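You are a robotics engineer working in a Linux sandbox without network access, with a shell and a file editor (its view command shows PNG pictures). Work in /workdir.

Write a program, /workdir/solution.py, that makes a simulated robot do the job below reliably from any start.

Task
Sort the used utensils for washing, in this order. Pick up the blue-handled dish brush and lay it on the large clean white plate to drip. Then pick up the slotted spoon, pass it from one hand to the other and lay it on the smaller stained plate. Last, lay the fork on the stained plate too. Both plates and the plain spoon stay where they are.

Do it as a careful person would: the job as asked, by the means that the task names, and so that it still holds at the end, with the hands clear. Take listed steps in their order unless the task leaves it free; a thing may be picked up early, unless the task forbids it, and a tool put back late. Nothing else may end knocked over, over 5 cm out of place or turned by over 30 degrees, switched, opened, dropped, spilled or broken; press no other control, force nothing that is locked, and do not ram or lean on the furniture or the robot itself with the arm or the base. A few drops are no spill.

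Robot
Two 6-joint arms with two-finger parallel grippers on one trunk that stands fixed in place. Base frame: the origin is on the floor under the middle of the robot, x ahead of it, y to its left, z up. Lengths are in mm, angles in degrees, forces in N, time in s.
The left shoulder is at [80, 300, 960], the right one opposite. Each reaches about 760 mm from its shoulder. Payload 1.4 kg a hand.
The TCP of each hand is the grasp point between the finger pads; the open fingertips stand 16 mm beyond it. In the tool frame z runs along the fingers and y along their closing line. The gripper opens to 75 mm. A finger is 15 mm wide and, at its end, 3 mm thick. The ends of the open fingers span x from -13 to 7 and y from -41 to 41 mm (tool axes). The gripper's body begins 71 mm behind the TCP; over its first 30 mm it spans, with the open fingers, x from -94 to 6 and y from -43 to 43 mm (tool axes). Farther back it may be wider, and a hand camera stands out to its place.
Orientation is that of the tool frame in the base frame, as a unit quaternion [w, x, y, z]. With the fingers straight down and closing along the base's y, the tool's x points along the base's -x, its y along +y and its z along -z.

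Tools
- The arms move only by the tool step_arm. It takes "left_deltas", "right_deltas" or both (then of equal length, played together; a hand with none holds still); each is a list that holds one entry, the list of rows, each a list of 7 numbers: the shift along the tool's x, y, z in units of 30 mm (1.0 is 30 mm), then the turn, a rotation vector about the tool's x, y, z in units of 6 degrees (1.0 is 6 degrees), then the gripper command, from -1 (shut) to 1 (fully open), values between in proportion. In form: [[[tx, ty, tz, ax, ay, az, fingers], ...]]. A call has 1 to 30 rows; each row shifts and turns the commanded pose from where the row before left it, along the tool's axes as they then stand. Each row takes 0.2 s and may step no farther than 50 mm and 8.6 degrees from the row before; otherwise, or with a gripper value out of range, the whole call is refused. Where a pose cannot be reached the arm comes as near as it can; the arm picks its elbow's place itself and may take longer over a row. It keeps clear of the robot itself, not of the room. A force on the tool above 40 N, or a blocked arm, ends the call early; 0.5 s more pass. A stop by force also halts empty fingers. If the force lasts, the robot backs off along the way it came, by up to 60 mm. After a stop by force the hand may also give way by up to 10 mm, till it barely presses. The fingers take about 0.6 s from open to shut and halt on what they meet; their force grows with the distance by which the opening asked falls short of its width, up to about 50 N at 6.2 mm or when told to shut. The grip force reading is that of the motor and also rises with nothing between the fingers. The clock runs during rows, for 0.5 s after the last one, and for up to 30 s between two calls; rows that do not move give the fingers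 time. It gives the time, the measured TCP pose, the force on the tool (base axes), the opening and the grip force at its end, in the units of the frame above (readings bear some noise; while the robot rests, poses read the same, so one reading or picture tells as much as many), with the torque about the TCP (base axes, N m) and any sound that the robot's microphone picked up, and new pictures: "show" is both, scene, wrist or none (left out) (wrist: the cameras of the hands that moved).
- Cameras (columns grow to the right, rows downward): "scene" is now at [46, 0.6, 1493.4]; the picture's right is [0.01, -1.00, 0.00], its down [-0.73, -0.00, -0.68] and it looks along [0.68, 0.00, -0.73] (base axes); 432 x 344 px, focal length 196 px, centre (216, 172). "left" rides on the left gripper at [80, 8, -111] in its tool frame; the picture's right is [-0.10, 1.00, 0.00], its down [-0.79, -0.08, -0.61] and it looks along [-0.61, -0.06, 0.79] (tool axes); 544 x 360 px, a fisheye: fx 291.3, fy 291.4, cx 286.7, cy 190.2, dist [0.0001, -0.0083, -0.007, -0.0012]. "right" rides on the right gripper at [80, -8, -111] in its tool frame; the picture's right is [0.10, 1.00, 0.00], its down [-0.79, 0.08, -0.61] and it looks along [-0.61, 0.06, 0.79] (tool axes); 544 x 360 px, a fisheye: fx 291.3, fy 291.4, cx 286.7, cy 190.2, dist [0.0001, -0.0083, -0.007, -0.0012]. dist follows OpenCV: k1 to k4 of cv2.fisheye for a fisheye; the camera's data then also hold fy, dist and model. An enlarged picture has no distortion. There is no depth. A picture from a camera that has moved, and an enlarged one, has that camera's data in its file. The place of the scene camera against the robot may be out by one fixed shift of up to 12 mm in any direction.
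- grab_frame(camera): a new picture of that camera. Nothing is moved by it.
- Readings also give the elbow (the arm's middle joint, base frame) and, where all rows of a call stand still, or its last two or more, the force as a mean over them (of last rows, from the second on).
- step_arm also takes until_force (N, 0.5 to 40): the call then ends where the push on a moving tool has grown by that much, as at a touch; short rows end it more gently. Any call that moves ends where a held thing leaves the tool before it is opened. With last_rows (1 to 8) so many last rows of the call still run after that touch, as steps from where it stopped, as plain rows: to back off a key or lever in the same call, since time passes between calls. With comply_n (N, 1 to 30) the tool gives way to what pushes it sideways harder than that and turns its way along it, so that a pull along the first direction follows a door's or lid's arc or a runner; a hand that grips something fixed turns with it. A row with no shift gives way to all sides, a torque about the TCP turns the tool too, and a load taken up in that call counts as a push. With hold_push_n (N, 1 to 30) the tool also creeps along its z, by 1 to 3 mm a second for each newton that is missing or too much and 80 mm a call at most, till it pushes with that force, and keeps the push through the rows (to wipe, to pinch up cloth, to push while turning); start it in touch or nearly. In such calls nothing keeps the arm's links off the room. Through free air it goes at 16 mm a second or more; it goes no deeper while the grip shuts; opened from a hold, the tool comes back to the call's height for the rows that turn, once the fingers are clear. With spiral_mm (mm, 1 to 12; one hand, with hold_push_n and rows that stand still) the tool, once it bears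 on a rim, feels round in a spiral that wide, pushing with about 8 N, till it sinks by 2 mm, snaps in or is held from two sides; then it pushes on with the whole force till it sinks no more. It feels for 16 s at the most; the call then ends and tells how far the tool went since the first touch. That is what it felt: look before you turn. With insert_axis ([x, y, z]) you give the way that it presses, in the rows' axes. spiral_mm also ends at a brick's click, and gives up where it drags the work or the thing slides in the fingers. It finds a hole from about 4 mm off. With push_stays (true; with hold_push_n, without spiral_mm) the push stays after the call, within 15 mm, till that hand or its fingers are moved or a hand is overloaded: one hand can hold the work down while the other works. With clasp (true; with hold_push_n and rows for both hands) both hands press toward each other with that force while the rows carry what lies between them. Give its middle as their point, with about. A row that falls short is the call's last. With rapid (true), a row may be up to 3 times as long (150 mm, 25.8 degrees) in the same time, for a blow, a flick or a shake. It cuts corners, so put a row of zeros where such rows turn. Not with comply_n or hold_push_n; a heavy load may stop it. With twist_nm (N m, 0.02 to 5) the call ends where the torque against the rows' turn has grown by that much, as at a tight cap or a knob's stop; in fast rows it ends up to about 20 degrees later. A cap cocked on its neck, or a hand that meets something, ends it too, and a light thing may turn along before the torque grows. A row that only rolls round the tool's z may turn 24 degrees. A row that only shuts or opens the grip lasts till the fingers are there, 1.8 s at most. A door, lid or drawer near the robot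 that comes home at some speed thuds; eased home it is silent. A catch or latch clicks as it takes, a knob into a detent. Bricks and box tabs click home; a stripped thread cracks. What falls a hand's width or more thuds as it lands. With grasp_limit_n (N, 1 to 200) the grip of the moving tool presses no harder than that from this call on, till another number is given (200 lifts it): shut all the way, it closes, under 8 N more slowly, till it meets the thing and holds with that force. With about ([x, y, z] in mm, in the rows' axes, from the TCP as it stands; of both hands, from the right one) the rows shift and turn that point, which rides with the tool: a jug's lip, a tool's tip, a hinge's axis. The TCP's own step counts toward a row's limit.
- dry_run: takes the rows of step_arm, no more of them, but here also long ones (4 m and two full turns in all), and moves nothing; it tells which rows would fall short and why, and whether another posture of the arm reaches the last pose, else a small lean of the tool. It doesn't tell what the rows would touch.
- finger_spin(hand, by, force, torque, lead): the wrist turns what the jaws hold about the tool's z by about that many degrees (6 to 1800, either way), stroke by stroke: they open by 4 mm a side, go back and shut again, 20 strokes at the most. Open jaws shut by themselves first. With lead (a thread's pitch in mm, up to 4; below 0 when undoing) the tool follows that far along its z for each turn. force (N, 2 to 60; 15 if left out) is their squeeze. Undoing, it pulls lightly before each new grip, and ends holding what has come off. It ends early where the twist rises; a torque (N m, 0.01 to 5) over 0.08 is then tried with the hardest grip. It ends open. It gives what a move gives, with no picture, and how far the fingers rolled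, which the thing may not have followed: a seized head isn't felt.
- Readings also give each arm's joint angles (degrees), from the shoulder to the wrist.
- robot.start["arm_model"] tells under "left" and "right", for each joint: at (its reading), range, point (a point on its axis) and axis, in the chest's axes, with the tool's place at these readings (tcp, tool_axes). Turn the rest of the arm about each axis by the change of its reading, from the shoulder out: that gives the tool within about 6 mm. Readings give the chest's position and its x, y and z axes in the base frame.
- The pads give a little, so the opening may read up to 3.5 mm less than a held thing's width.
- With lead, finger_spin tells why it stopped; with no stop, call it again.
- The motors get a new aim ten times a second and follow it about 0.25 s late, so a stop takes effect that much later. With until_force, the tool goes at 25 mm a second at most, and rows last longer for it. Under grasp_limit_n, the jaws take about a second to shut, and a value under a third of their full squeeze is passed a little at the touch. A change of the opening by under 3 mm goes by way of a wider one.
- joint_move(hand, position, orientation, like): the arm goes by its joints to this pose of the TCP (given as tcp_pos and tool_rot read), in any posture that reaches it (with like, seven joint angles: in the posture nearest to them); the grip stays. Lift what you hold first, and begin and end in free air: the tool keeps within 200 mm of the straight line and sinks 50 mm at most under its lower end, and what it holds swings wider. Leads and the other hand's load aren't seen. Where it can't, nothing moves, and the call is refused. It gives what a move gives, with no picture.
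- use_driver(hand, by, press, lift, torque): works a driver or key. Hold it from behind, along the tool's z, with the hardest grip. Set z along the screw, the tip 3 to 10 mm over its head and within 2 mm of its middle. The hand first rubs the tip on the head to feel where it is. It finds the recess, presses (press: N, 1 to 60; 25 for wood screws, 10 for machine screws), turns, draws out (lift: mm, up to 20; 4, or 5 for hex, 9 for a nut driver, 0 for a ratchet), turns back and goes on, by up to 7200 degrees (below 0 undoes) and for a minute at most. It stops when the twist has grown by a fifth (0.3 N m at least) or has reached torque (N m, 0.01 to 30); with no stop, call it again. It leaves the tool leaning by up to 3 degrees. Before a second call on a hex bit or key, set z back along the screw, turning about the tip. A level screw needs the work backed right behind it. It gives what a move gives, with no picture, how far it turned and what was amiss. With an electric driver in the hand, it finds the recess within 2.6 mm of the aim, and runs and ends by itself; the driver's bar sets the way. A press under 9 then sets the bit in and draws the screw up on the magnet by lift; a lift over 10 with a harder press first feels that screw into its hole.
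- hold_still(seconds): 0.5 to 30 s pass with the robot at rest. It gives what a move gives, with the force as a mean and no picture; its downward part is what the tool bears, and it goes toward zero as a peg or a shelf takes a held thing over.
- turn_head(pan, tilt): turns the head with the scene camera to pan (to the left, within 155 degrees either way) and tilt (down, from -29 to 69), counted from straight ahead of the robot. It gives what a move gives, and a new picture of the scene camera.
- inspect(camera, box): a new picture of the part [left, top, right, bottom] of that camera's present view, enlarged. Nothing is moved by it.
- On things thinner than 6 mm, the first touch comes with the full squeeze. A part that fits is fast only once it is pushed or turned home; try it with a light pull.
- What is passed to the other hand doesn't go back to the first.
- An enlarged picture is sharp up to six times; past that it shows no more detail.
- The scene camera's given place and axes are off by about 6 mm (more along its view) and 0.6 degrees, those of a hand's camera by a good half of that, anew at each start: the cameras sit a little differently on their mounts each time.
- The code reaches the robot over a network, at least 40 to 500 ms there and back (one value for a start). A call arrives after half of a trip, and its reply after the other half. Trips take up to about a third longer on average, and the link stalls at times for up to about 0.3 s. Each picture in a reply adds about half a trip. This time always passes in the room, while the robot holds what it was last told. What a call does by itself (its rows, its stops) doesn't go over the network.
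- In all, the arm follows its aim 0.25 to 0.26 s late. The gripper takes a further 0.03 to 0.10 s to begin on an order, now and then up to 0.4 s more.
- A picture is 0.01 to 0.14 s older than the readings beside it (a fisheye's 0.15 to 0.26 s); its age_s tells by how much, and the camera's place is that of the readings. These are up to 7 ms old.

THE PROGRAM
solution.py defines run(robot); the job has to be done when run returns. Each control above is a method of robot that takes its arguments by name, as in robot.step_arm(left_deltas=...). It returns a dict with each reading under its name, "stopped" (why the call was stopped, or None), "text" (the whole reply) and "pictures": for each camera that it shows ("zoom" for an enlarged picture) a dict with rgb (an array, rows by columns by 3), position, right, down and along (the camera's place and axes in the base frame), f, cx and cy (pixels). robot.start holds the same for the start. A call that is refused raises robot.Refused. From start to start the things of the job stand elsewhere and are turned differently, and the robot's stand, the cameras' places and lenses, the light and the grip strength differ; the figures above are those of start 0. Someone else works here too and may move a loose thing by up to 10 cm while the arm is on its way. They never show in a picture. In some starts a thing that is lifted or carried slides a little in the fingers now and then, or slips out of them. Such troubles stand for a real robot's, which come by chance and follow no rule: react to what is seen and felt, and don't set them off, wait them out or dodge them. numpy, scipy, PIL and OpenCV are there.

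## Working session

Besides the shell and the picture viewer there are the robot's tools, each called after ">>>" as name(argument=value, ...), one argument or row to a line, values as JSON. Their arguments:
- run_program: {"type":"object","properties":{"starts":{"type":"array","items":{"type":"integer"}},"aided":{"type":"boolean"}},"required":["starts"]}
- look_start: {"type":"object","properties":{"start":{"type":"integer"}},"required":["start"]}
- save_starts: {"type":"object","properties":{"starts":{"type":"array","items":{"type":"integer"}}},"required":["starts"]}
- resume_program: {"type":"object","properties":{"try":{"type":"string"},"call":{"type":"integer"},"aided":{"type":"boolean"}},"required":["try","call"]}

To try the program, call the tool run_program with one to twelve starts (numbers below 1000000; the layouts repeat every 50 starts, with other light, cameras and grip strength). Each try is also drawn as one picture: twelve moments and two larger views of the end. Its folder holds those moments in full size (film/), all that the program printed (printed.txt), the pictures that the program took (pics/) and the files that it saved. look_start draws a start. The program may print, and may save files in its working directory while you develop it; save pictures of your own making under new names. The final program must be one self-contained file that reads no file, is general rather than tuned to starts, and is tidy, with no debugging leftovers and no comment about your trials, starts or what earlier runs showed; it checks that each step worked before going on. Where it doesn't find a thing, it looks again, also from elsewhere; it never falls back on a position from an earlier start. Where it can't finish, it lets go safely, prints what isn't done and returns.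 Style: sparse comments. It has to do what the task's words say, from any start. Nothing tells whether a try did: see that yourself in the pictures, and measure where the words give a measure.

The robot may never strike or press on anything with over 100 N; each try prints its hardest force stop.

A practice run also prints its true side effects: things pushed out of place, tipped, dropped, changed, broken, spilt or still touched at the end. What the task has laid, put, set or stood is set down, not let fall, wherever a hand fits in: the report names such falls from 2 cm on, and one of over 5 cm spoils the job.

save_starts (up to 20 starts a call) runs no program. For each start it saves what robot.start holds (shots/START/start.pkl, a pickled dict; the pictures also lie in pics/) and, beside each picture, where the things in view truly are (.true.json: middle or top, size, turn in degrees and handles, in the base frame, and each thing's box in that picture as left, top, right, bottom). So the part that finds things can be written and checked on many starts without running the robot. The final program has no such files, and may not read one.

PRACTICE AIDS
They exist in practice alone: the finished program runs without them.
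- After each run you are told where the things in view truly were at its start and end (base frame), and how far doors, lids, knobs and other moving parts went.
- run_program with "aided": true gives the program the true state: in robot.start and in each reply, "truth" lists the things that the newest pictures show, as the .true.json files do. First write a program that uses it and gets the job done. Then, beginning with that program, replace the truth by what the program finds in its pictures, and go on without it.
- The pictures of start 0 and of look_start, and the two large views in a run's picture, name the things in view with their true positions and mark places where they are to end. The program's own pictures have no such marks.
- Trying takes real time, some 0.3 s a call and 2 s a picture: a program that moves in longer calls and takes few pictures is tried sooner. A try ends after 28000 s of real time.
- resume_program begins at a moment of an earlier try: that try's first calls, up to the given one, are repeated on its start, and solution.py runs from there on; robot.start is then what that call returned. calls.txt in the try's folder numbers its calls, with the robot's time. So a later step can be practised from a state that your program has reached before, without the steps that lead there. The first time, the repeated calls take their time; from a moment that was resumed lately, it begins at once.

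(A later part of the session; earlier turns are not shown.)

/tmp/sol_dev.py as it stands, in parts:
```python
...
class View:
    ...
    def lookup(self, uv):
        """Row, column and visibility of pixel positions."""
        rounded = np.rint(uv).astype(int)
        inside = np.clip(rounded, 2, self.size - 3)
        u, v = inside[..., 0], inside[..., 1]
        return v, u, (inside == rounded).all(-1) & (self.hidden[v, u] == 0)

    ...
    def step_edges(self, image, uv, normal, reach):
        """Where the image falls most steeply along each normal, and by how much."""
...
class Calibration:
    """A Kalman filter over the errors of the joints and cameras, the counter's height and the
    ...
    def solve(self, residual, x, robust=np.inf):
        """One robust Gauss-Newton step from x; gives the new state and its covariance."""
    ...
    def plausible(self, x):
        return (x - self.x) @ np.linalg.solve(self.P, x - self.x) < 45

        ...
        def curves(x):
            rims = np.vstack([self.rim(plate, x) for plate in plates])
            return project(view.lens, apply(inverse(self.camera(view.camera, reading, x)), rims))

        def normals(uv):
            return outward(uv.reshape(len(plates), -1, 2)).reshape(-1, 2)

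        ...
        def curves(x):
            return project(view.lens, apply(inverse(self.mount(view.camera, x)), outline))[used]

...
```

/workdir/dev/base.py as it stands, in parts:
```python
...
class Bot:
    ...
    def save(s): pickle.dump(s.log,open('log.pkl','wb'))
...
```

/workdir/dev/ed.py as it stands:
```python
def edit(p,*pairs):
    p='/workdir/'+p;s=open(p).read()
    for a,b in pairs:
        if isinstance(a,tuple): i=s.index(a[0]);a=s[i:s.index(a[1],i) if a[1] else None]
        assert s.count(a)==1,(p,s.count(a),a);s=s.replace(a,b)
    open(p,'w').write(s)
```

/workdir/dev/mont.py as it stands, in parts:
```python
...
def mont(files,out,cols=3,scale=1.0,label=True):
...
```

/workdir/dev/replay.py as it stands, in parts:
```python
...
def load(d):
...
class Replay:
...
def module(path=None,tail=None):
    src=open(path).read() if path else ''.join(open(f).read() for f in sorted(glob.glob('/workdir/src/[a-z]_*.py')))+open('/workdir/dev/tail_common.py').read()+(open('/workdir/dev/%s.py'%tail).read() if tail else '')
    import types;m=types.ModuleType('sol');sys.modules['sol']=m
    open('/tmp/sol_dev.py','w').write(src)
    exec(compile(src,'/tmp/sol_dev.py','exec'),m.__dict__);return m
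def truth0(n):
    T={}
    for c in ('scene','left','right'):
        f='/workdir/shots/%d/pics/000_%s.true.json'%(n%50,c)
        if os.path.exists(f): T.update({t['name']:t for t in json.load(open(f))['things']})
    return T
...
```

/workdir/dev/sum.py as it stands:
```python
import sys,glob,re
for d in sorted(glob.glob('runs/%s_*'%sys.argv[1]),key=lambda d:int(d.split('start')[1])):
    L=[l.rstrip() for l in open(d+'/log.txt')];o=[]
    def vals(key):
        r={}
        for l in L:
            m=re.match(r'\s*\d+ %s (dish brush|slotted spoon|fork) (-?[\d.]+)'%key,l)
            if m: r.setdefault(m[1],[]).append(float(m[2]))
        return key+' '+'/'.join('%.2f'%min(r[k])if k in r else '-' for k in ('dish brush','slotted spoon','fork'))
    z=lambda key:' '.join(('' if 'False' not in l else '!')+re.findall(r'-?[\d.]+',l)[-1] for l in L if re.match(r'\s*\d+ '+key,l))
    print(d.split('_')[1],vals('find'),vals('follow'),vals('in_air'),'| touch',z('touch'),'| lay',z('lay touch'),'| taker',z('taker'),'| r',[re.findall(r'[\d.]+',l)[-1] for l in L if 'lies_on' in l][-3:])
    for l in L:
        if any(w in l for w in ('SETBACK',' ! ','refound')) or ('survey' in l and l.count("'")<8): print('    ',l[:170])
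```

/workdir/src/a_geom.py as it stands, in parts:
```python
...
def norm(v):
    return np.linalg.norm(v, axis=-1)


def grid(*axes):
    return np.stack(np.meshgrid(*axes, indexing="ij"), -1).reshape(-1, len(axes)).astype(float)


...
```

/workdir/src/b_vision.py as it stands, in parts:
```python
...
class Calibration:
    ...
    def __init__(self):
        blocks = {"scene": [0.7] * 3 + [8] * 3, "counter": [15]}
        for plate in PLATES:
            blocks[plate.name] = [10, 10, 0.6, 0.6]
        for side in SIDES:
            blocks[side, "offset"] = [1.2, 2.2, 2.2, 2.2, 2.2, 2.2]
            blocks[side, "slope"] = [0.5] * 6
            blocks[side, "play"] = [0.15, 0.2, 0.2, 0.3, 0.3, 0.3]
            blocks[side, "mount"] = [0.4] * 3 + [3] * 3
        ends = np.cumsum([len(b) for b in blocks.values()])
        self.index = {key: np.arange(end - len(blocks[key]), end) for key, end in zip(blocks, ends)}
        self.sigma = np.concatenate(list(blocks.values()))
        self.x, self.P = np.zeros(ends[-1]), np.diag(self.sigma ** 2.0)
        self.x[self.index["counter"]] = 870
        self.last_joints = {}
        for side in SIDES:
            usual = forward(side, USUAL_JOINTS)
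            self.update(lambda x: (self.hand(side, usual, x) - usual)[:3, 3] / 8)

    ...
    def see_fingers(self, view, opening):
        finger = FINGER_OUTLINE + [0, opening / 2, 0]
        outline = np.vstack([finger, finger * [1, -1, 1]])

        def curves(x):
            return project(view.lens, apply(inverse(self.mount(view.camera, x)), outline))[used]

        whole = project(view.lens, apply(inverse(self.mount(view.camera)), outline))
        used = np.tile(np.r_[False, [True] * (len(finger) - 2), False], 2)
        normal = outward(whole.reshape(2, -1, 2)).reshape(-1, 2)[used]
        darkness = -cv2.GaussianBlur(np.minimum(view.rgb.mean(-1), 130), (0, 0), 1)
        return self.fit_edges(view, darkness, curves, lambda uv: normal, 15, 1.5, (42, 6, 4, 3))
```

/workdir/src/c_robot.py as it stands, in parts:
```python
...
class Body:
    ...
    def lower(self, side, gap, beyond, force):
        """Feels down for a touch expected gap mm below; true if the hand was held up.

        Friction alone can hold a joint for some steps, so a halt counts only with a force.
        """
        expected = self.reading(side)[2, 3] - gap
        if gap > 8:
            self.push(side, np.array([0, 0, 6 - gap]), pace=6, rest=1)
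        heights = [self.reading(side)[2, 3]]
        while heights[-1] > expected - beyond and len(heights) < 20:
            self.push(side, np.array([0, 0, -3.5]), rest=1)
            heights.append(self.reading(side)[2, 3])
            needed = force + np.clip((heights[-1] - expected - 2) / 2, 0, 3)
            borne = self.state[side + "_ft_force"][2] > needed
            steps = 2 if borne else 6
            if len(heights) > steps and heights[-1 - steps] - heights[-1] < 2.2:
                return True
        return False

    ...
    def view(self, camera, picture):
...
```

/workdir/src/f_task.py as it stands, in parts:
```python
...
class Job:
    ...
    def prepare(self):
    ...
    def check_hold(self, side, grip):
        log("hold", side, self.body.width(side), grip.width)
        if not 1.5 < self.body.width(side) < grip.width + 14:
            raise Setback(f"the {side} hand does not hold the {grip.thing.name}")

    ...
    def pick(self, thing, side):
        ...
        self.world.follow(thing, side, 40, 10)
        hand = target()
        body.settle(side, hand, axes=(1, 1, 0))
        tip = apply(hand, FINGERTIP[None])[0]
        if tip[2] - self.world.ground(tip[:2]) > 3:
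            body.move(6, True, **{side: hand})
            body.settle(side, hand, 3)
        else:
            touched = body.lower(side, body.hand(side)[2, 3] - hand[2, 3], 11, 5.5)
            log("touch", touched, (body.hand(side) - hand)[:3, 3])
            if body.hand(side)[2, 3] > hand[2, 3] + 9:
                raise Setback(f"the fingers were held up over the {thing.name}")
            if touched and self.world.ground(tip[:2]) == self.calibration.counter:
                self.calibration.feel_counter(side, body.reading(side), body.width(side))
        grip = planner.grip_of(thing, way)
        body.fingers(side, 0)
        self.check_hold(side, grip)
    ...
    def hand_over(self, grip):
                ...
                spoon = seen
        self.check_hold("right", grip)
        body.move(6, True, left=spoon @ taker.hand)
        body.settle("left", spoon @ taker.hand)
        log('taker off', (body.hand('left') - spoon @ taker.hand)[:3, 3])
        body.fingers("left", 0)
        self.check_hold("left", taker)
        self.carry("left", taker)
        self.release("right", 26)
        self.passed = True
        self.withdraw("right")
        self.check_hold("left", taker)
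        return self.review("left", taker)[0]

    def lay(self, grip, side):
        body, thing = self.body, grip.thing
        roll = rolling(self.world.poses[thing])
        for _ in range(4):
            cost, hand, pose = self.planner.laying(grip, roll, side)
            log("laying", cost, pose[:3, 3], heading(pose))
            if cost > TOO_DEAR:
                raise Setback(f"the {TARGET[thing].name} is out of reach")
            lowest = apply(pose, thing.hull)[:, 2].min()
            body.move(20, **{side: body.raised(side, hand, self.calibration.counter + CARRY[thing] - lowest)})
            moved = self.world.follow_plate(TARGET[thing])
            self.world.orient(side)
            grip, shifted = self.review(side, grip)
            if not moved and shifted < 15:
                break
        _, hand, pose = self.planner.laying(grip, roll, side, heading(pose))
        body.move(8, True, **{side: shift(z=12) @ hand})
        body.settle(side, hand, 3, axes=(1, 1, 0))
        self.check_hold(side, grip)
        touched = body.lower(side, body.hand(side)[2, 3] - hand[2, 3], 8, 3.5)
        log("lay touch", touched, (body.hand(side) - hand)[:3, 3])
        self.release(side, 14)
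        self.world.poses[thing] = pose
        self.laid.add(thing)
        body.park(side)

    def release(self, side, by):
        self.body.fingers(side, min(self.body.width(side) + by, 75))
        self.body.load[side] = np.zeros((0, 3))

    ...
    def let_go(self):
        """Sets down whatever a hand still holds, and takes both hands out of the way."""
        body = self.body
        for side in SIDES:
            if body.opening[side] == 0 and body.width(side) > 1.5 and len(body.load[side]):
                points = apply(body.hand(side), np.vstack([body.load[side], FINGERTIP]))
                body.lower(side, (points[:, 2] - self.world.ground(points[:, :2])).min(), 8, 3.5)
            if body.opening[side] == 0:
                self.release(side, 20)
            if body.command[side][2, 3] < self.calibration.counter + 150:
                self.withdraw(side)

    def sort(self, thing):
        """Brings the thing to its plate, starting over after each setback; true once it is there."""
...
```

```bash
cd /workdir; cat dev/tail_common.py dev/replay.py dev/mont.py; python3 dev/sum.py 012; python3 - <<'E'
from PIL import Image
import glob
fs=['runs/012_start13/pics/012_zoom.png','runs/012_start13/pics/017_zoom.png','runs/012_start13/pics/022_zoom.png','runs/012_start13/pics/027_zoom.png']
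ims=[Image.open(f) for f in fs]
print([i.size for i in ims])
w,h=ims[0].size
M=Image.new('RGB',(2*w,2*h))
for k,i in enumerate(ims): M.paste(i,((k%2)*w,(k//2)*h))
M.save('dev/v.png')
E
```

```text
# ======== development harness ========
import pickle, time, hashlib, traceback
np.set_printoptions(precision=1, suppress=True, linewidth=170)
def _strip(r):
    r = dict(r)
    r['pictures'] = {k: {**p, 'rgb': hashlib.md5(np.ascontiguousarray(p['rgb']).tobytes()).hexdigest()} for k, p in (r.get('pictures') or {}).items()}
    return r
LOG = []; REC = None
def log(*a):
    LOG.append('%3d ' % (len(REC.calls) if REC else 0) + ' '.join(('%.2f' % x) if isinstance(x, (float, np.floating)) else str(x) for x in a))
class Recorder:
    def __init__(self, robot):
        self._r = robot; self.start = robot.start; self.Refused = robot.Refused; self.calls = []
        self.truth = {t['name']: t for t in robot.start.get('truth') or []}
    def __getattr__(self, name):
        def call(**k):
            r = getattr(self._r, name)(**k)
            self.calls.append((name, k, _strip(r)))
            self.truth.update({t['name']: t for t in r.get('truth') or []})
            for l in r['text'].split('\n'):
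                if any(w in l for w in ('out of reach', 'stopped', 'sound', 'heard', 'clear of', 'short')): log('  !', l[:200])
            return r
        return call
    def dump(self):
        if type(self._r).__name__ != 'Replay':
            pickle.dump((_strip(self.start), self.calls), open('rec.pkl', 'wb'))
            open('log.txt', 'w').write('\n'.join(LOG) + '\n')
_run = run
def run(robot):
    global REC
    rec = REC = Recorder(robot)
    try: main(rec)
    except Exception: print(traceback.format_exc()[-900:])
    finally: rec.dump()
import pickle,glob,hashlib,cv2,numpy as np,os,json,importlib.util,sys
class End(BaseException): pass
def load(d):
    start,calls=pickle.load(open(d+'/rec.pkl','rb'))
    files={}
    for f in glob.glob(d+'/pics/*.png'):
        im=np.ascontiguousarray(cv2.imread(f)[...,::-1]);files[hashlib.md5(im.tobytes()).hexdigest()]=(f,im)
    for r in [start]+[c[2] for c in calls]:
        for p in r['pictures'].values():
            p['file'],p['rgb']=files[p['rgb']]
    return start,calls
class Replay:
    replay=True
    class Refused(Exception): pass
    def __init__(s,d,stop=None): s.start,s.calls=load(d);s.n=0;s.stop=stop or len(s.calls)
    def __getattr__(s,name):
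        def call(**k):
            if s.n>=s.stop: raise End('end')
            c=s.calls[s.n]
            if c[0]!=name: raise End('diverged at %d: %s vs %s'%(s.n+1,name,c[0]))
            s.n+=1;return c[2]
        return call
def module(path=None,tail=None):
    src=open(path).read() if path else ''.join(open(f).read() for f in sorted(glob.glob('/workdir/src/[a-z]_*.py')))+open('/workdir/dev/tail_common.py').read()+(open('/workdir/dev/%s.py'%tail).read() if tail else '')
    import types;m=types.ModuleType('sol');sys.modules['sol']=m
    open('/tmp/sol_dev.py','w').write(src)
    exec(compile(src,'/tmp/sol_dev.py','exec'),m.__dict__);return m
def truth0(n):
    T={}
    for c in ('scene','left','right'):
        f='/workdir/shots/%d/pics/000_%s.true.json'%(n%50,c)
        if os.path.exists(f): T.update({t['name']:t for t in json.load(open(f))['things']})
    return T
def draw(S,view,thing,pose,col=(0,0,255),im=None,n=60):
    im=np.ascontiguousarray(view.rgb[...,::-1]).astype(np.uint8) if im is None else im
    eye=(np.linalg.inv(pose)@view.pose)[:3,3]
    uv=view.pixels(S.apply(pose,thing.outline(eye[None],n)[0]))
    for u,v in uv:
        if 0<=u<im.shape[1]-1 and 0<=v<im.shape[0]-1: im[int(round(v)),int(round(u))]=col
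    return im
def picview(S,f,camera='scene'):
    p=json.load(open(f[:-4]+'.json'));p['rgb']=cv2.imread(f)[...,::-1]
    T=np.eye(4);T[:3,3]=p['position'];T[:3,:3]=np.c_[p['right'],p['down'],p['along']]
    return S.View(camera,p,T)
import sys,cv2,numpy as np
def mont(files,out,cols=3,scale=1.0,label=True):
    ims=[cv2.imread(f) if isinstance(f,str) else f for f in files]
    ims=[cv2.resize(i,None,fx=scale,fy=scale,interpolation=cv2.INTER_AREA if scale<1 else cv2.INTER_CUBIC) for i in ims]
    H=max(i.shape[0] for i in ims);W=max(i.shape[1] for i in ims)
    rows=-(-len(ims)//cols)
    M=np.zeros((rows*H,cols*W,3),np.uint8)
    for k,i in enumerate(ims):
        if label and isinstance(files[k],str): cv2.putText(i,files[k].split('/')[-1][:-4],(3,12),0,.4,(0,255,255),1)
        M[k//cols*H:k//cols*H+i.shape[0],k%cols*W:k%cols*W+i.shape[1]]=i
    cv2.imwrite(out,M)
if __name__=='__main__':
    mont(sys.argv[4:],sys.argv[1],int(sys.argv[2]),float(sys.argv[3]))
start3 find 0.77/0.60/0.73 follow 0.74/0.62/0.56 in_air 0.79/0.56/0.58 | touch 0.6 2.2 1.9 | lay -0.5 -6.1 3.9 | taker 0. | r ['10.5', '15.', '23.3']
     146   ! stopped in row 9 (left hand): the held thing left the tool; the commanded pose is now the measured one
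     146 SETBACK fork: stopped in row 9 (left hand): the held thing left the tool; the commanded pose is now the measured one
start5 find 0.79/0.65/0.68 follow 0.61/0.61/0.70 in_air 0.76/0.59/0.62 | touch 1.7 0. | lay -4.8 -4.2 -2.2 | taker 0.6 | r ['5.5', '17.3', '26.5']
start6 find 0.79/0.65/0.76 follow 0.59/0.63/0.73 in_air 0.70/0.62/0.60 | touch 1.4 -0.2 | lay -3.6 -4.2 -0.3 | taker -0.3 | r ['7.2', '17.3', '26.']
     153 SETBACK fork: the fork is no longer where it was
start7 find 0.75/0.60/0.76 follow 0.82/0.67/0.70 in_air 0.62/0.58/0.63 | touch -0.9 -0.4 | lay -0.8 -1.8 0.1 | taker 0.2 | r ['7.8', '20.', '26.2']
start8 find 0.70/0.70/0.76 follow 0.79/0.54/0.59 in_air 0.50/0.62/0.63 | touch 0.5 -2.7 | lay -2.7 1.8 1.4 | taker -1.7 | r ['4.3', '22.9', '28.5']
      80 SETBACK slotted spoon: the slotted spoon is no longer where it was
     169 plate refound stained plate [ 0.6 -0.4]
start9 find 0.80/0.63/0.68 follow 0.67/0.68/0.69 in_air 0.77/0.63/0.79 | touch 0.6 -1. | lay 1.5 -4.5 -0.7 | taker -2.3 | r ['13.9', '16.2', '22.5']
     130   ! left hand out of reach, approached as far as the arm can: row 1 (row 1: the arm can't take that pose from this posture; short by 0.0 mm and 3.0 degrees)
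     168 plate refound stained plate [5.9 0.3]
start10 find 0.78/0.62/0.74 follow 0.80/0.69/0.70 in_air 0.79/0.59/0.58 | touch 1.4 0.9 0.6 2.2 | lay -1.1 -1.9 -2.7 | taker 0.6 | r ['7.4', '17.8', '22.7']
      85   ! stopped in row 8 (right hand): the held thing left the tool; the commanded pose is now the measured one
      85 SETBACK slotted spoon: stopped in row 8 (right hand): the held thing left the tool; the commanded pose is now the measured one
     161   ! stopped in row 10 (left hand): the held thing left the tool; the commanded pose is now the measured one
     161 SETBACK fork: stopped in row 10 (left hand): the held thing left the tool; the commanded pose is now the measured one
start11 find 0.81/0.70/0.75 follow 0.77/0.60/0.70 in_air 0.72/0.58/0.70 | touch -1.6 0.8 -0.1 | lay -0.8 -2.9 -3.6 | taker 0.7 | r ['6.7', '20.2', '24.1']
      48 SETBACK dish brush: the dish brush is no longer where it was
start12 find 0.73/0.63/0.76 follow 0.79/0.68/0.55 in_air 0.62/0.54/0.72 | touch 0.3 -1.1 | lay -0.9 -5.2 -4.1 | taker 0. | r ['5.6', '15.7', '23.2']
     127   ! left hand out of reach, approached as far as the arm can: row 1 (row 1: the arm can't take that pose from this posture; short by 0.0 mm and 3.0 degrees)
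     137 SETBACK fork: the fork is no longer where it was
start13 find 0.64/0.63/0.76 follow 0.62/0.68/0.70 in_air 0.58/0.65/0.71 | touch 0.1 -5.7 | lay 0.6 -3.2 -2.4 | taker -0.2 | r ['2.9', '13.7', '29.6']
      25 survey {'right'} {'left', 'right'} 877.43
[(544, 544), (544, 544), (544, 544), (544, 544)]
```

View /workdir/dev/v.png

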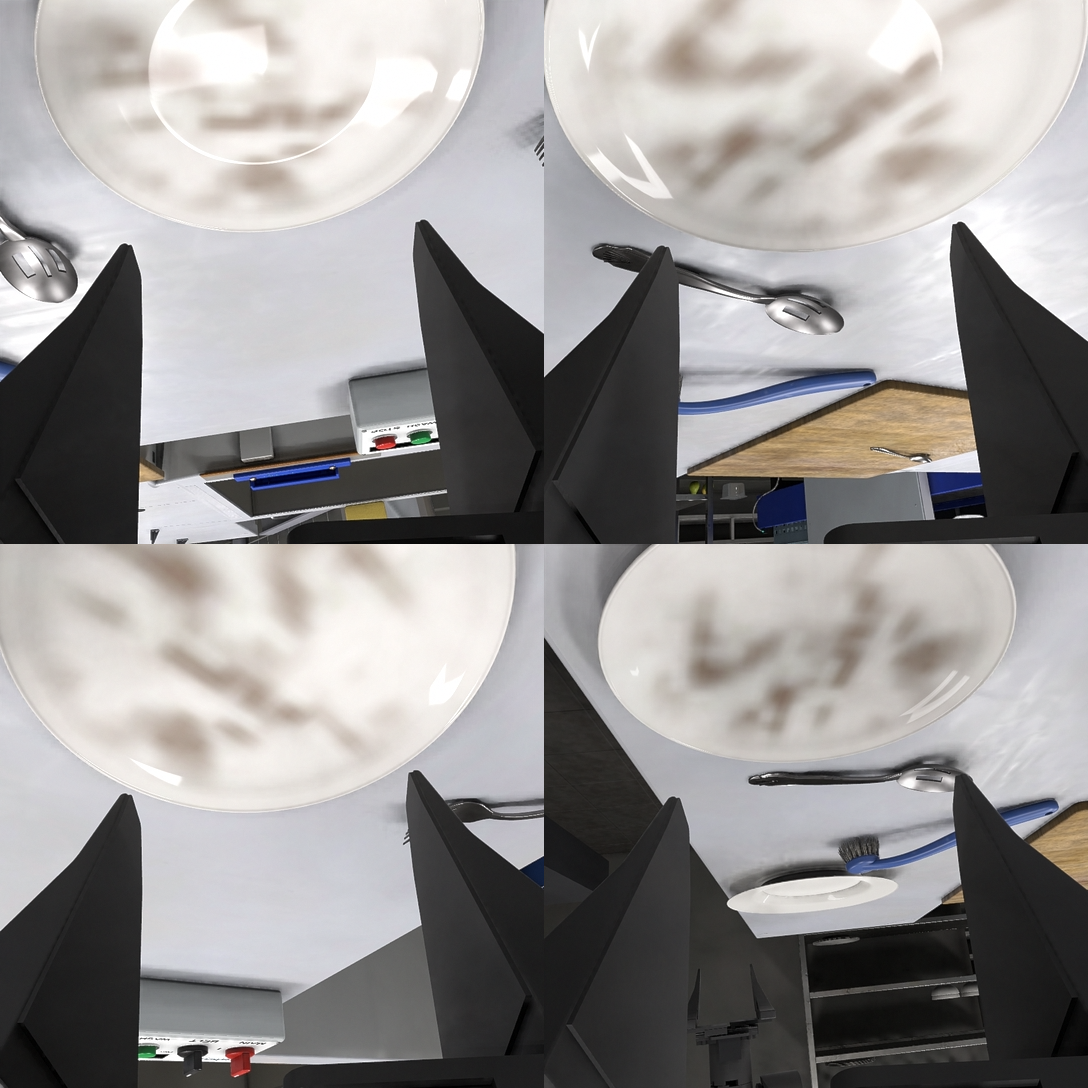

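```bash
cd /workdir; cat > /tmp/f13.py <<'E'
import sys; sys.path.insert(0,'dev')
from replay import *
import mont
S=module()
ims=[]
def fit_edges(self, view, image, curves, normals, least_fall, noise, reaches):
    np=S.np;grid=S.grid;norm=S.norm
    uv, x = curves(self.x), self.x
    uv0=uv
    normal = normals(uv)
    shifts = grid(*[np.arange(-reaches[0], reaches[0] + 1, 1.5)] * 2)
    spots = (uv + shifts[:, None]).astype(np.float32)
    inner, outer = (cv2.remap(image, p[..., 0], p[..., 1], cv2.INTER_LINEAR)
                    for p in (spots + np.float32(d * normal) for d in (-2.5, 2.5)))
    votes = np.clip((inner - outer) / (3 * least_fall), -0.5, 1) * view.lookup(spots)[2]
    sh=shifts[np.argmax(votes.sum(1) * (1 - 0.15 * norm(shifts) / reaches[0]))]
    uv = uv + sh
    fing=reaches[0]==42
    im=np.ascontiguousarray(view.rgb[...,::-1]).astype(np.uint8)
    if fing:
        for u,v in uv0: cv2.circle(im,(int(u),int(v)),1,(255,0,0),-1)
        for u,v in uv: cv2.circle(im,(int(u),int(v)),1,(0,255,0),-1)
        ims.append(im)
    for reach in reaches[1:]:
        normal = normals(uv)
        found, fall, _ = view.step_edges(image, uv, normal, reach)
        good = fall > least_fall
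        if good.sum() < 14:
            if fing: print(view.camera,'few',good.sum(),sh)
            return False
        x, P = self.solve(lambda y: ((curves(y) - found) * normal).sum(1)[good] / noise, x, robust=0.4 * reach / noise)
        uv = curves(x)
    close = good & (abs(((uv - found) * normal).sum(1)) < 1.2)
    if fing:
        for u,v in uv: cv2.circle(im,(int(u),int(v)),1,(0,0,255),-1)
        print(view.camera,sh,good.sum(),close.sum(),(x - self.x) @ np.linalg.solve(self.P, x - self.x),x[self.index[view.camera,'mount']], ((uv - found) * normal).sum(1))
    if close.sum() < max(14, 0.45 * view.lookup(uv)[2].sum()) or not self.plausible(x):
        return False
    self.x, self.P = x, P
    return True
S.Calibration.fit_edges=fit_edges
for d in sys.argv[1:]:
    print(d)
    try:
        j=S.Job(Replay(d)); j.prepare()
    except End as e: print(e)
mont.mont(ims[:4],'dev/v.png',2,1)
E
python3 /tmp/f13.py runs/012_start13 runs/012_start{3,5,6,7,8,9,10,11,12}
```

```text
runs/012_start13
left few 11 [ 9. 15.]
right [ 1.5 15. ] 22 18 1.5517599204110581 [ 0.   0.  -0.1 -0.5 -3.3 -1.5] [-2.4 -1.5 -0.5  0.5  2.2  1.2 -1.  -0.8 -0.3  0.2  0.6 -1.1 -0.6 -0.1  0.2  0.8 -0.3 -1.2 -0.6 -0.1  0.3  0.8]
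left few 12 [ 3. 18.]
left [-3. 15.] 18 12 4.795004450562117 [ 0.1  0.5  0.2 -1.7 -3.4  5.1] [-0.1  0.6  2.   3.2  3.5  3.3  1.1 -0.4  0.2  1.2  2.8 -1.3 -0.7  0.1  1.3  4.   2.7 -0.5 -0.7 -0.5 -0.2  0.1]
left [ 1.5 21. ] 15 10 6.558975199769419 [ 0.   0.6  0.5 -2.  -3.9  5.5] [-0.2  0.5  2.1  3.1 -2.9 -0.9  0.2 -0.8  0.3  1.   1.9  0.8 -3.2 -0.6  0.2  1.6  0.7 -1.4  0.2  0.2  0.2  0.6]
runs/012_start3
left [0.  7.5] 22 19 3.0630751100017815 [-0.1 -0.1 -0.1 -0.5  0.1 -5.1] [-2.  -0.9 -0.3  0.2  1.1 -0.1 -0.8 -0.3 -0.   0.3  0.8 -2.2 -1.4 -0.9 -0.2  0.7  0.1 -1.1 -0.5 -0.2  0.1  0.4]
right [13.5  3. ] 22 19 1.776060537641951 [-0.1 -0.1  0.1 -3.7 -0.9 -0. ] [-2.8 -2.  -1.   0.   1.1  0.6 -1.  -0.7 -0.5 -0.2  0.2 -1.  -0.6 -0.1  0.7  1.3 -0.1 -0.9 -0.4 -0.1  0.4  1. ]
runs/012_start5
left [ 4.5 -1.5] 22 18 0.37924692602508103 [-0.1 -0.1 -0.1 -0.9  0.4 -0.8] [-1.4 -0.7 -0.2  0.3  1.6  0.3 -1.1 -0.6 -0.2  0.2  0.6 -2.4 -1.4 -0.8 -0.   1.   0.2 -1.1 -0.7 -0.3 -0.1  0.3]
right [ 3.  16.5] 22 18 2.4036577371868084 [ 0.1  0.   0.3 -1.1 -3.7 -1.2] [-2.2 -1.5 -0.7 -0.2  1.   0.1 -0.9 -0.6 -0.4 -0.2  0.1 -0.5 -0.3  0.3  0.8  1.2 -0.  -0.8 -0.1  0.4  0.9  1.3]
runs/012_start6
left [4.5 1.5] 22 19 0.8429712317621638 [-0.1 -0.1  0.1 -1.1 -0.1 -2.2] [-1.4 -0.9 -0.6  0.1  1.  -0.2 -0.7 -0.4 -0.2  0.1  0.3 -2.  -1.1 -0.5  0.2  1.7  0.6 -0.9 -0.5 -0.2  0.1  0.5]
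right [ 0. -6.] 22 19 0.3500086836459998 [-0.1  0.  -0.  -0.2  1.3  0.6] [-2.1 -1.5 -0.5  0.2  1.8  0.8 -0.9 -0.6 -0.3 -0.1  0.3 -1.1 -0.6 -0.2  0.4  1.1 -0.2 -0.9 -0.3 -0.1  0.1  0.4]
runs/012_start7
left [ 0.  10.5] 22 16 0.963704443323099 [ 0.1  0.   0.2 -0.2 -2.6  0.1] [-1.2 -0.7 -0.4  0.   1.5  0.1 -0.9 -0.5 -0.4 -0.   0.2 -1.5 -1.1  0.   1.3  3.6  2.  -0.7 -0.5 -0.2  0.2  0.7]
right [ 1.5 25.5] 22 18 4.604566402302656 [ 0.2  0.  -0.1 -0.3 -5.6 -2.9] [-2.2 -1.6 -0.7  0.3  1.8  0.7 -0.9 -0.5 -0.2  0.1  0.6 -1.2 -0.6 -0.1  0.3  0.6 -0.3 -0.6 -0.2 -0.   0.2  0.5]
runs/012_start8
left [-4.5 12. ] 22 18 5.099578084232702 [-0.1 -0.   0.2  0.7 -0.3 -6.6] [-1.5 -0.8 -0.4 -0.1  0.4 -0.7 -0.9 -0.4 -0.1  0.3  0.6 -2.2 -1.8 -0.9 -0.   1.9  0.6 -0.7 -0.3 -0.1  0.2  0.4]
right [13.5  0. ] 20 14 1.4959756899833334 [-0.1 -0.1  0.1 -3.2 -0.3  1.5] [-2.9 -2.1 -0.7  0.2  2.3  1.  -1.3 -0.9 -0.4 -0.2  0.2 -1.7  3.2 -0.2  0.2  1.2 -0.  -1.  -0.3  0.2  0.7  2.1]
runs/012_start9
left [-7.5  6. ] 22 19 1.6883229387586969 [-0.1  0.  -0.2  1.3 -0.6 -3.3] [-1.1 -0.6 -0.1  0.5  1.2 -0.  -0.8 -0.3  0.1  0.5  0.9 -2.1 -1.3 -0.6  0.1  0.6 -0.2 -1.2 -0.7 -0.2  0.1  0.5]
right [ -4.5 -10.5] 22 16 1.0985320535055176 [-0.2  0.1 -0.1  1.2  2.1  1.3] [-2.5 -1.5 -0.6  0.4  2.2  0.9 -1.1 -0.7 -0.5  0.   0.5 -1.4 -0.9 -0.3  0.3  1.3 -0.  -1.3 -0.7 -0.4  0.1  0.5]
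runs/012_start10
left [-7.5 10.5] 21 18 6.829477787169628 [-0.1  0.  -0.2  1.   0.5 -7.6] [-1.5 -1.2 -0.7  0.1  0.8  0.1 -0.7 -0.4 -0.   0.3  0.7 -2.2 -1.8 -1.2 -0.3  0.2 -0.4 -0.7 -0.4 -0.   0.3  0.6]
right [-9.   7.5] 21 14 1.8555670828768074 [ 0.   0.1 -0.   2.  -2.5  2.5] [-2.3  2.  -0.6  0.2  1.5  0.5 -1.4 -0.9 -0.4  0.1  1.3 -1.6 -0.9 -0.3  0.5  1.9  0.5 -1.2 -0.9 -0.4 -0.   0.4]
runs/012_start11
left [-3. -9.] 22 17 0.8316880324723586 [-0.1  0.   0.   0.9  1.8  1.5] [-1.6 -1.1 -0.2  0.1  1.7  0.4 -1.2 -0.8 -0.4 -0.1  0.4 -2.4 -1.7 -0.6  0.4  2.3  1.  -1.2 -0.9 -0.4 -0.1  0.4]
right [ 0. -3.] 21 15 1.4928670999658686 [-0.1 -0.   0.1 -0.1 -0.1  3.6] [-3.  -1.8 -0.9  0.1  1.5  0.5 -1.3 -0.8 -0.4  0.   0.4 -1.9 -1.1 -0.2  0.6  1.5  0.6 -1.2 -0.5 -0.1 -3.2  0.6]
runs/012_start12
left [3.  7.5] 22 18 0.5455975546819081 [-0.  -0.   0.1 -0.8 -1.9  0.4] [-1.3 -1.  -0.3  0.3  1.2  0.  -1.1 -0.6 -0.3  0.1  0.6 -2.  -1.2 -0.3  0.3  1.8  0.9 -1.4 -0.9 -0.4  0.1  0.7]
right [-4.5  4.5] 20 19 1.0993330476380443 [-0.1  0.1  0.2  1.1 -0.8 -2.3] [ 2.7 -1.6 -1.1 -0.3  0.7  0.  -0.8 -0.5 -0.3  0.1  0.3  2.3 -0.6 -0.   0.3  0.9 -0.2 -0.7 -0.3  0.2  0.6  1.1]
```

View /workdir/dev/v.png

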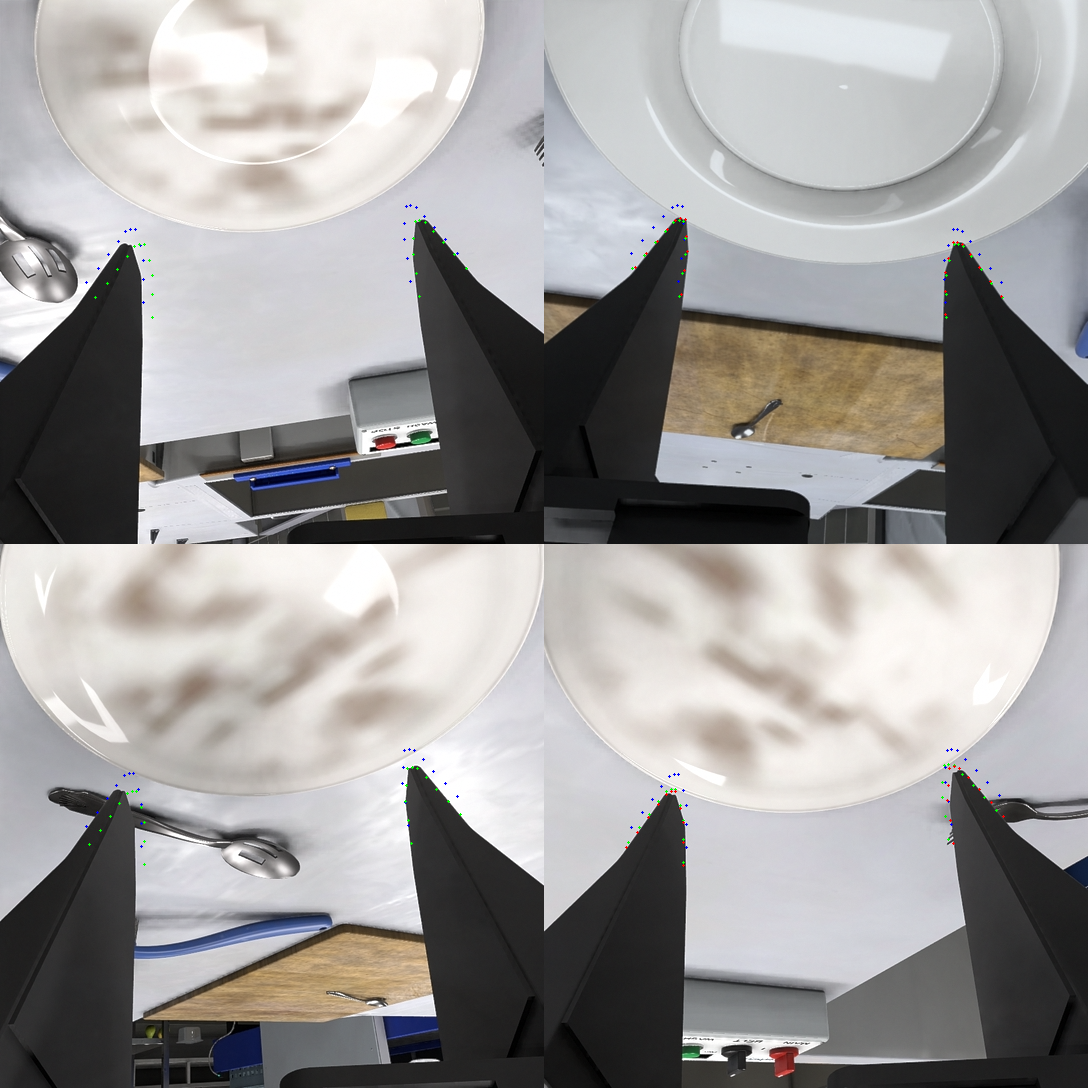

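```bash
cd /workdir; cat dev/ed.py; python3 - <<'E'
import sys; sys.path.insert(0,'dev')
from ed import edit
edit('src/b_vision.py',("15, 1.5, (42, 6, 4, 3))","15, 1.5, (42, 15, 10, 6, 4, 3))"),
 ('''blocks[side, "mount"] = [0.4] * 3 + [3] * 3''','''blocks[side, "mount"] = [0.4] * 3 + [3, 3, 4.5]'''))
E
python3 /tmp/f13.py runs/012_start13 runs/012_start{3,5,6,7,8,9,10,11,12} | cut -c1-110
```

```text
def edit(p,*pairs):
    p='/workdir/'+p;s=open(p).read()
    for a,b in pairs:
        if isinstance(a,tuple): i=s.index(a[0]);a=s[i:s.index(a[1],i) if a[1] else None]
        assert s.count(a)==1,(p,s.count(a),a);s=s.replace(a,b)
    open(p,'w').write(s)
runs/012_start13
left [ 9. 15.] 22 15 4.368557310415909 [ 0.1 -0.  -0.1 -0.4 -4.3  6.5] [-1.7 -0.8 -0.   0.7  2.6  1.3 -1.1 -0.
right [ 1.5 15. ] 22 17 1.379411093377971 [ 0.   0.  -0.1 -0.5 -3.2 -1.6] [-2.4 -1.4 -0.4  0.6  2.6  1.3 -1.  
diverged at 15: grab_frame vs inspect
runs/012_start3
left [0.  7.5] 22 18 1.567549781845119 [-0.1 -0.1 -0.1 -0.5  0.1 -5.2] [-1.8 -0.7 -0.   0.3  1.3 -0.1 -0.9 -0.
right [13.5  3. ] 22 20 1.779103190426185 [-0.  -0.1  0.1 -3.6 -0.9 -0. ] [-2.9 -2.  -1.1  0.   1.1  0.6 -1.1 
runs/012_start5
left [ 4.5 -1.5] 22 18 0.3315263998958383 [-0.1 -0.1 -0.1 -0.9  0.5 -0.9] [-1.4 -0.7 -0.1  0.3  1.6  0.3 -1.1 
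right [ 3.  16.5] 22 18 2.3242244144111153 [ 0.1  0.   0.3 -1.1 -3.7 -1.2] [-2.1 -1.5 -0.6 -0.2  1.1  0.2 -0.9
runs/012_start6
left [4.5 1.5] 22 19 0.5422771187968782 [-0.1 -0.1  0.1 -1.1 -0.1 -2.3] [-1.4 -0.9 -0.5  0.1  1.2 -0.1 -0.7 -0
right [ 0. -6.] 22 19 0.32948564064579744 [-0.1  0.  -0.  -0.2  1.3  0.6] [-2.1 -1.5 -0.5  0.2  1.9  0.7 -0.9 
runs/012_start7
left [ 0.  10.5] 22 16 0.9458263954820831 [ 0.1  0.   0.2 -0.2 -2.6  0.1] [-1.3 -0.7 -0.4  0.   1.3  0.1 -0.8 
right [ 1.5 25.5] 22 19 4.033151672186466 [ 0.2  0.  -0.1 -0.3 -5.5 -3.1] [-2.  -1.2 -0.3  0.4  1.9  0.8 -0.9 
runs/012_start8
left [-4.5 12. ] 22 18 2.5310142009979018 [-0.1 -0.   0.2  0.6 -0.2 -6.8] [-1.3 -0.6 -0.2 -0.   0.6 -0.6 -1.  
right [13.5  0. ] 20 15 1.3671443034859405 [-0.1 -0.1  0.  -3.2 -0.3  1.5] [-3.  -2.1 -0.8  0.2  2.   1.  -1.3
runs/012_start9
left [-7.5  6. ] 22 18 1.052641709123399 [-0.1  0.  -0.2  1.3 -0.6 -3.4] [-1.1 -0.5 -0.   0.6  1.3  0.  -0.7 -
right [ -4.5 -10.5] 22 17 0.9975039552593906 [-0.2  0.1 -0.1  1.2  2.1  1.4] [-2.5 -1.6 -0.6  0.3  2.   0.9 -1
runs/012_start10
left [-7.5 10.5] 22 18 3.287675663468751 [-0.1  0.  -0.1  1.   0.6 -7.8] [-1.2 -1.  -0.3  0.1  2.   0.3 -0.8 -
right [-9.   7.5] 21 14 1.5139016482178582 [ 0.   0.1 -0.   2.  -2.5  2.5] [-2.3  1.9 -0.7  0.1  1.6  0.5 -1.3
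runs/012_start11
left [-3. -9.] 22 17 0.6892576162585681 [-0.1  0.   0.   0.9  1.8  1.6] [-1.8 -1.2 -0.3  0.   1.4  0.3 -1.2 -0
right [ 0. -3.] 21 16 0.7420391838700565 [-0.1 -0.   0.1 -0.1 -0.1  3.7] [-3.  -1.9 -1.  -0.   1.4  0.3 -1.2 -
runs/012_start12
left [3.  7.5] 22 17 0.5341456945752522 [-0.  -0.   0.1 -0.8 -1.9  0.4] [-1.3 -1.  -0.3  0.3  1.2  0.  -1.1 -0
right [-4.5  4.5] 20 19 0.8074488314112716 [-0.1  0.1  0.2  1.1 -0.8 -2.3] [ 2.7 -1.6 -1.  -0.2  0.9 -0.  -0.8
```

```bash
cd /workdir; cat runs/012_start9/log.txt | sed -n 1,200p; cat dev/calls.py; python3 dev/calls.py runs/012_start9 115 136 left
```

```text
 20 survey {'left', 'right'} {'left', 'right'} 870.39
 27 find dish brush 0.92 0.00
 35 find slotted spoon 0.81 0.00
 43 find fork 0.78 0.00
 45 find dish brush 0.92 0.00
 45 choose dish brush [ 0.  0. 33.  0.] 5.89
 49 follow dish brush 0.78 [-0.2 -1.7  0.1] 0.33
 51 follow dish brush 0.67 [ 0.7 -1.1  0. ] -0.22
 56 hold right 18.30 18.15
 57 hold right 18.30 18.15
 57 laying 0.04 [ 515.2 -374.5  891.3] -10.00
 60 hold right 18.30 18.15
 61 in_air dish brush 0.77 [-4.4  2.5 -0.8  0.1  1.  -1.1]
 63 hold right 18.30 17.82
 69 lay touch True [ 2.5 -0.9  1.5]
 75 find dish brush 0.81 0.00
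 75 lies_on dish brush [120.8 129.9  13.9]
 77 find slotted spoon 0.79 0.00
 77 choose slotted spoon [-42.   0.  39.   0.] 6.63
 81 follow slotted spoon 0.71 [-3.2 -0.4 -0. ] 0.16
 83 follow slotted spoon 0.68 [ 1.5 -1.3  0. ] -0.63
 89 touch True [1.8 2.1 0.6]
 90 hold right 15.30 15.15
 91 hold right 15.30 15.15
 91 passing 6.36 [514.9 -29.  918.4] 90.00
 98 hold right 15.30 15.15
 99 in_air slotted spoon 0.84 [-2.1  2.1  0.4 -1.2 -0.   0.3]
103 in_air slotted spoon 0.70 [ 1.7 -2.7 -0.5  0.8  1.5 -1. ]
105 in_air slotted spoon 0.63 [-0.8  0.5 -0.8  0.4 -0.3 -0.4]
105 hold right 15.30 15.04
107 taker off [-0.4  0.7 -2.3]
108 hold left 10.50 8.65
112 hold left 10.50 8.65
112 hold left 10.50 8.65
113 in_air slotted spoon 0.79 [-1.   1.2 -0.3  0.1  0.3  0.8]
113 laying 3.21 [538.8 119.4 883. ] 160.00
116 hold left 10.50 8.92
117 in_air slotted spoon 0.63 [-3.  -1.6 -1.1  2.2  1.1 -0.4]
119 hold left 10.50 9.77
129 lay touch True [10.2 -3.3 -4.5]
130   ! left hand out of reach, approached as far as the arm can: row 1 (row 1: the arm can't take that pose from this posture; short by 0.0 mm and 3.0 degrees)
135 find slotted spoon 0.63 0.00
135 lies_on slotted spoon [106.7  84.1  16. ]
137 find fork 0.68 0.00
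137 choose fork [-25. 180.  24.   0.] 4.66
140 follow fork 0.78 [-1.5 -3.   0. ] -0.70
142 follow fork 0.69 [-1.4  0.4  0. ] 0.67
148 touch True [-1.1 -0.1 -1. ]
149 hold left 9.20 7.89
151 hold left 9.20 7.89
151 laying 3.46 [563.6 155.7 881.9] 155.00
154 hold left 9.20 7.89
155 in_air fork 0.79 [-0.6  3.4  0.5 -1.5 -0.8  0.2]
159 hold left 9.20 7.81
161 lay touch True [-0.  -1.6 -0.7]
168 plate refound stained plate [5.9 0.3]
169 find fork 0.76 0.00
169 lies_on fork [83.2 93.2 21.9]
171 find dish brush 0.80 0.00
171 lies_on dish brush [120.8 129.8  13.9]
173 find slotted spoon 0.63 0.00
173 lies_on slotted spoon [107.4  83.4  16.2]
175 find fork 0.78 0.00
175 lies_on fork [82.1 94.4 22.5]
import sys,pickle,numpy as np
d=sys.argv[1];a,b=int(sys.argv[2]),int(sys.argv[3]);side=sys.argv[4];name=sys.argv[5] if len(sys.argv)>5 else None
start,calls=pickle.load(open('runs/%s/rec.pkl'%d,'rb'))
for i in range(a-1,b):
    n,k,r=calls[i]
    t=[(t['centre'],t['yaw'],t['tilt']) for t in r.get('truth') or [] if name and name in t['name']]
    print(i+1,n[:5],r.get('time'),len(k.get(side+'_deltas',[[]])[0]),r.get(side+'_tcp_pos'),'F',r.get(side+'_ft_force'),'w',r.get(side+'_width'),r.get(side+'_gripper_force'),r['stopped'] or '',*t)Traceback (most recent call last):
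  File "/workdir/dev/calls.py", line 3, in <module>
    start,calls=pickle.load(open('runs/%s/rec.pkl'%d,'rb'))
                            ~~~~^^^^^^^^^^^^^^^^^^^^^^^^^^
FileNotFoundError: [Errno 2] No such file or directory: 'runs/runs/012_start9/rec.pkl'
```

```bash
cd /workdir; grep -n "42, 15\|3, 3, 4.5" src/b_vision.py; python3 dev/calls.py 012_start9 116 131 left; python3 dev/calls.py 012_start12 113 128 left
```

```text
175:            blocks[side, "mount"] = [0.4] * 3 + [3, 3, 4.5]
317:        return self.fit_edges(view, darkness, curves, lambda uv: normal, 15, 1.5, (42, 15, 10, 6, 4, 3))
116 grab_ None 0 None F None w None None 
117 inspe None 0 None F None w None None 
118 step_ 184.1 5 [528.6, 122.9, 913.3] F [0.2, 0.5, 0.9] w 10.5 58.9 
119 step_ 185.4 3 [528.3, 122.3, 909.8] F [-1.6, 1.4, -0.3] w 10.5 58.8 
120 step_ 186.5 2 [530.1, 121.0, 908.2] F [1.0, 0.2, 1.7] w 10.5 58.8 
121 step_ 187.6 2 [530.7, 120.5, 904.9] F [0.0, -0.1, 0.1] w 10.5 58.6 
122 step_ 188.8 2 [530.3, 120.4, 900.4] F [-0.2, 0.7, 0.6] w 10.5 59.4 
123 step_ 189.9 2 [530.5, 120.1, 898.8] F [1.1, 0.0, 1.5] w 10.5 58.8 
124 step_ 191.0 2 [531.5, 119.8, 897.9] F [-0.4, 0.5, 2.4] w 10.5 59.0 
125 step_ 192.1 2 [533.3, 119.1, 896.4] F [0.5, 0.6, 3.5] w 10.5 58.9 
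126 step_ 193.2 2 [535.1, 118.4, 895.8] F [-0.7, 0.1, 2.8] w 10.5 59.2 
127 step_ 194.3 2 [536.0, 117.9, 895.4] F [0.9, 1.4, 2.9] w 10.5 58.8 
128 step_ 195.5 2 [537.9, 117.2, 895.0] F [-0.4, 0.8, 3.2] w 10.5 59.1 
129 step_ 196.6 2 [539.7, 116.4, 894.9] F [-0.6, 0.8, 4.3] w 10.5 59.3 
130 step_ 198.2 5 [540.8, 116.8, 896.3] F [1.3, -0.4, 0.2] w 24.5 0.1 
131 step_ 200.1 6 [530.3, 120.2, 934.6] F [0.1, 0.5, -2.3] w 24.5 0.1 
113 inspe None 0 None F None w None None 
114 grab_ None 0 None F None w None None 
115 inspe None 0 None F None w None None 
116 step_ 172.4 5 [524.3, 139.1, 909.8] F [0.5, 0.5, -0.2] w 9.8 58.6 
117 step_ 173.4 2 [523.9, 138.6, 907.1] F [-0.7, -0.5, 1.7] w 9.8 59.3 
118 step_ 174.4 2 [524.1, 139.2, 902.8] F [-0.8, -0.1, 1.3] w 9.8 58.4 
119 step_ 175.4 2 [525.0, 139.1, 899.8] F [-0.1, -0.1, 1.1] w 9.8 59.1 
120 step_ 176.5 2 [525.0, 138.9, 896.8] F [-1.6, -0.5, 1.1] w 9.8 59.1 
121 step_ 177.5 2 [526.9, 138.4, 896.1] F [0.7, -0.5, 2.2] w 9.8 59.3 
122 step_ 178.5 2 [528.6, 137.7, 895.3] F [-0.1, -0.2, 2.7] w 9.8 58.7 
123 step_ 179.6 2 [530.3, 136.5, 895.2] F [1.0, 0.9, 3.0] w 9.8 59.0 
124 step_ 180.6 2 [532.8, 135.9, 894.8] F [0.2, -0.2, 3.0] w 9.8 59.2 
125 step_ 181.6 2 [534.3, 135.7, 894.3] F [1.2, -1.0, 3.2] w 9.8 58.4 
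126 step_ 182.6 2 [535.8, 135.1, 893.8] F [-0.9, 0.4, 4.4] w 9.8 59.0 
127 step_ 184.1 5 [536.4, 134.7, 894.8] F [0.4, 0.0, 1.2] w 23.9 0.0 
128 step_ 185.9 6 [526.1, 138.9, 935.5] F [-0.4, 0.0, -2.2] w 23.9 0.1 
```

```bash
cd /workdir; python3 - <<'E'
import sys; sys.path.insert(0,'dev')
from ed import edit
edit('src/c_robot.py',(("            needed = force +","                return True\n        return False"),
'''            needed = min(force + max(heights[-1] - expected, 0) / 1.5, 7.5)
            steps = 2 if self.state[side + "_ft_force"][2] > needed else 6
            if len(heights) > steps and heights[-1 - steps] - heights[-1] < 3:
'''))
edit('src/f_task.py',("hand[2, 3], 8, 3.5)","hand[2, 3], 7, 1.5)"),(".min(), 8, 3.5)",".min(), 8, 2.5)"),("hand[2, 3], 11, 5.5)","hand[2, 3], 11, 5)"),
('''        self.release("right", 26)
        self.passed = True
''','''        self.release("right", 26)
        self.check_hold("left", taker)
        self.passed = True
'''))
E
python3 - <<'E'
import pickle,glob,numpy as np
for d in sorted(glob.glob('/workdir/runs/01[02]_*')):
    start,calls=pickle.load(open(d+'/rec.pkl','rb'))
    last={t['name']:t for t in start.get('truth') or []}
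    for i,(n,k,r) in enumerate(calls):
        for t in r.get('truth') or []:
            p=last.get(t['name'])
            if p and p['centre'][2]<895 and t['centre'][2]<895 and np.hypot(*(np.array(t['centre'])-p['centre'])[:2])>25 and abs(t['centre'][2]-p['centre'][2])<3:
                print(d[-12:],i+1,t['name'],p['centre'],p['yaw'],'->',t['centre'],t['yaw'])
            last[t['name']]=t
E
python3 - <<'E'
import sys; sys.path.insert(0,'/workdir/dev')
from replay import *
import numpy as np
A={}
for n in range(40):
    for k,t in truth0(n).items(): A.setdefault(k,[]).append([*t['centre'][:2],t.get('yaw',0)])
for k,v in A.items():
    v=np.array(v);print(k,len(v),v.min(0),v.max(0), np.sort(v[:,2])[::5].round())
E
```

```text
s/010_start4 50 dish brush [449.0, -180.0, 887.0] 0.0 -> [459.0, -237.0, 888.0] -11.0
/012_start11 46 dish brush [432.0, -186.0, 888.0] -4.0 -> [410.0, -242.0, 888.0] -5.0
/012_start12 135 fork [475.0, 354.0, 878.0] 3.0 -> [486.0, 434.0, 878.0] 19.0
s/012_start6 151 fork [512.0, 411.0, 878.0] 131.0 -> [538.0, 358.0, 878.0] 132.0
s/012_start8 78 slotted spoon [606.0, -57.0, 878.0] 166.0 -> [547.0, -46.0, 878.0] 167.0
dish brush 40 [ 427. -228. -179.] [637. -33. 178.] [-179. -156.    0.    0.    0.    0.   11.  171.]
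dinner plate 40 [ 418. -472. -175.] [ 609. -278.  166.] [-175. -146.  -82.  -48.  -15.   21.   87.  141.]
slotted spoon 40 [ 384.  -94. -178.] [656. 112. 178.] [-178. -167.  -17.    0.    0.    0.    6.  162.]
used plate 40 [ 381.   93. -180.] [645. 299. 170.] [-180. -128.  -81.  -16.   -2.   45.   89.  124.]
fork 40 [ 409.  319. -179.] [587. 490. 179.] [-179. -117.  -59.  -21.   12.   42.   87.  134.]
top bench drawer unit drawer 40 [568. 100.   0.] [668. 300.   0.] [0. 0. 0. 0. 0. 0. 0. 0.]
left bench cupboard door 14 [ 419. -333.    0.] [ 469. -183.    0.] [0. 0. 0.]
second bench drawer unit drawer 10 [618. 150.   0.] [618. 250.   0.] [0. 0.]
right bench cupboard door 7 [ 419. -467.    0.] [ 469. -417.    0.] [0. 0.]
```

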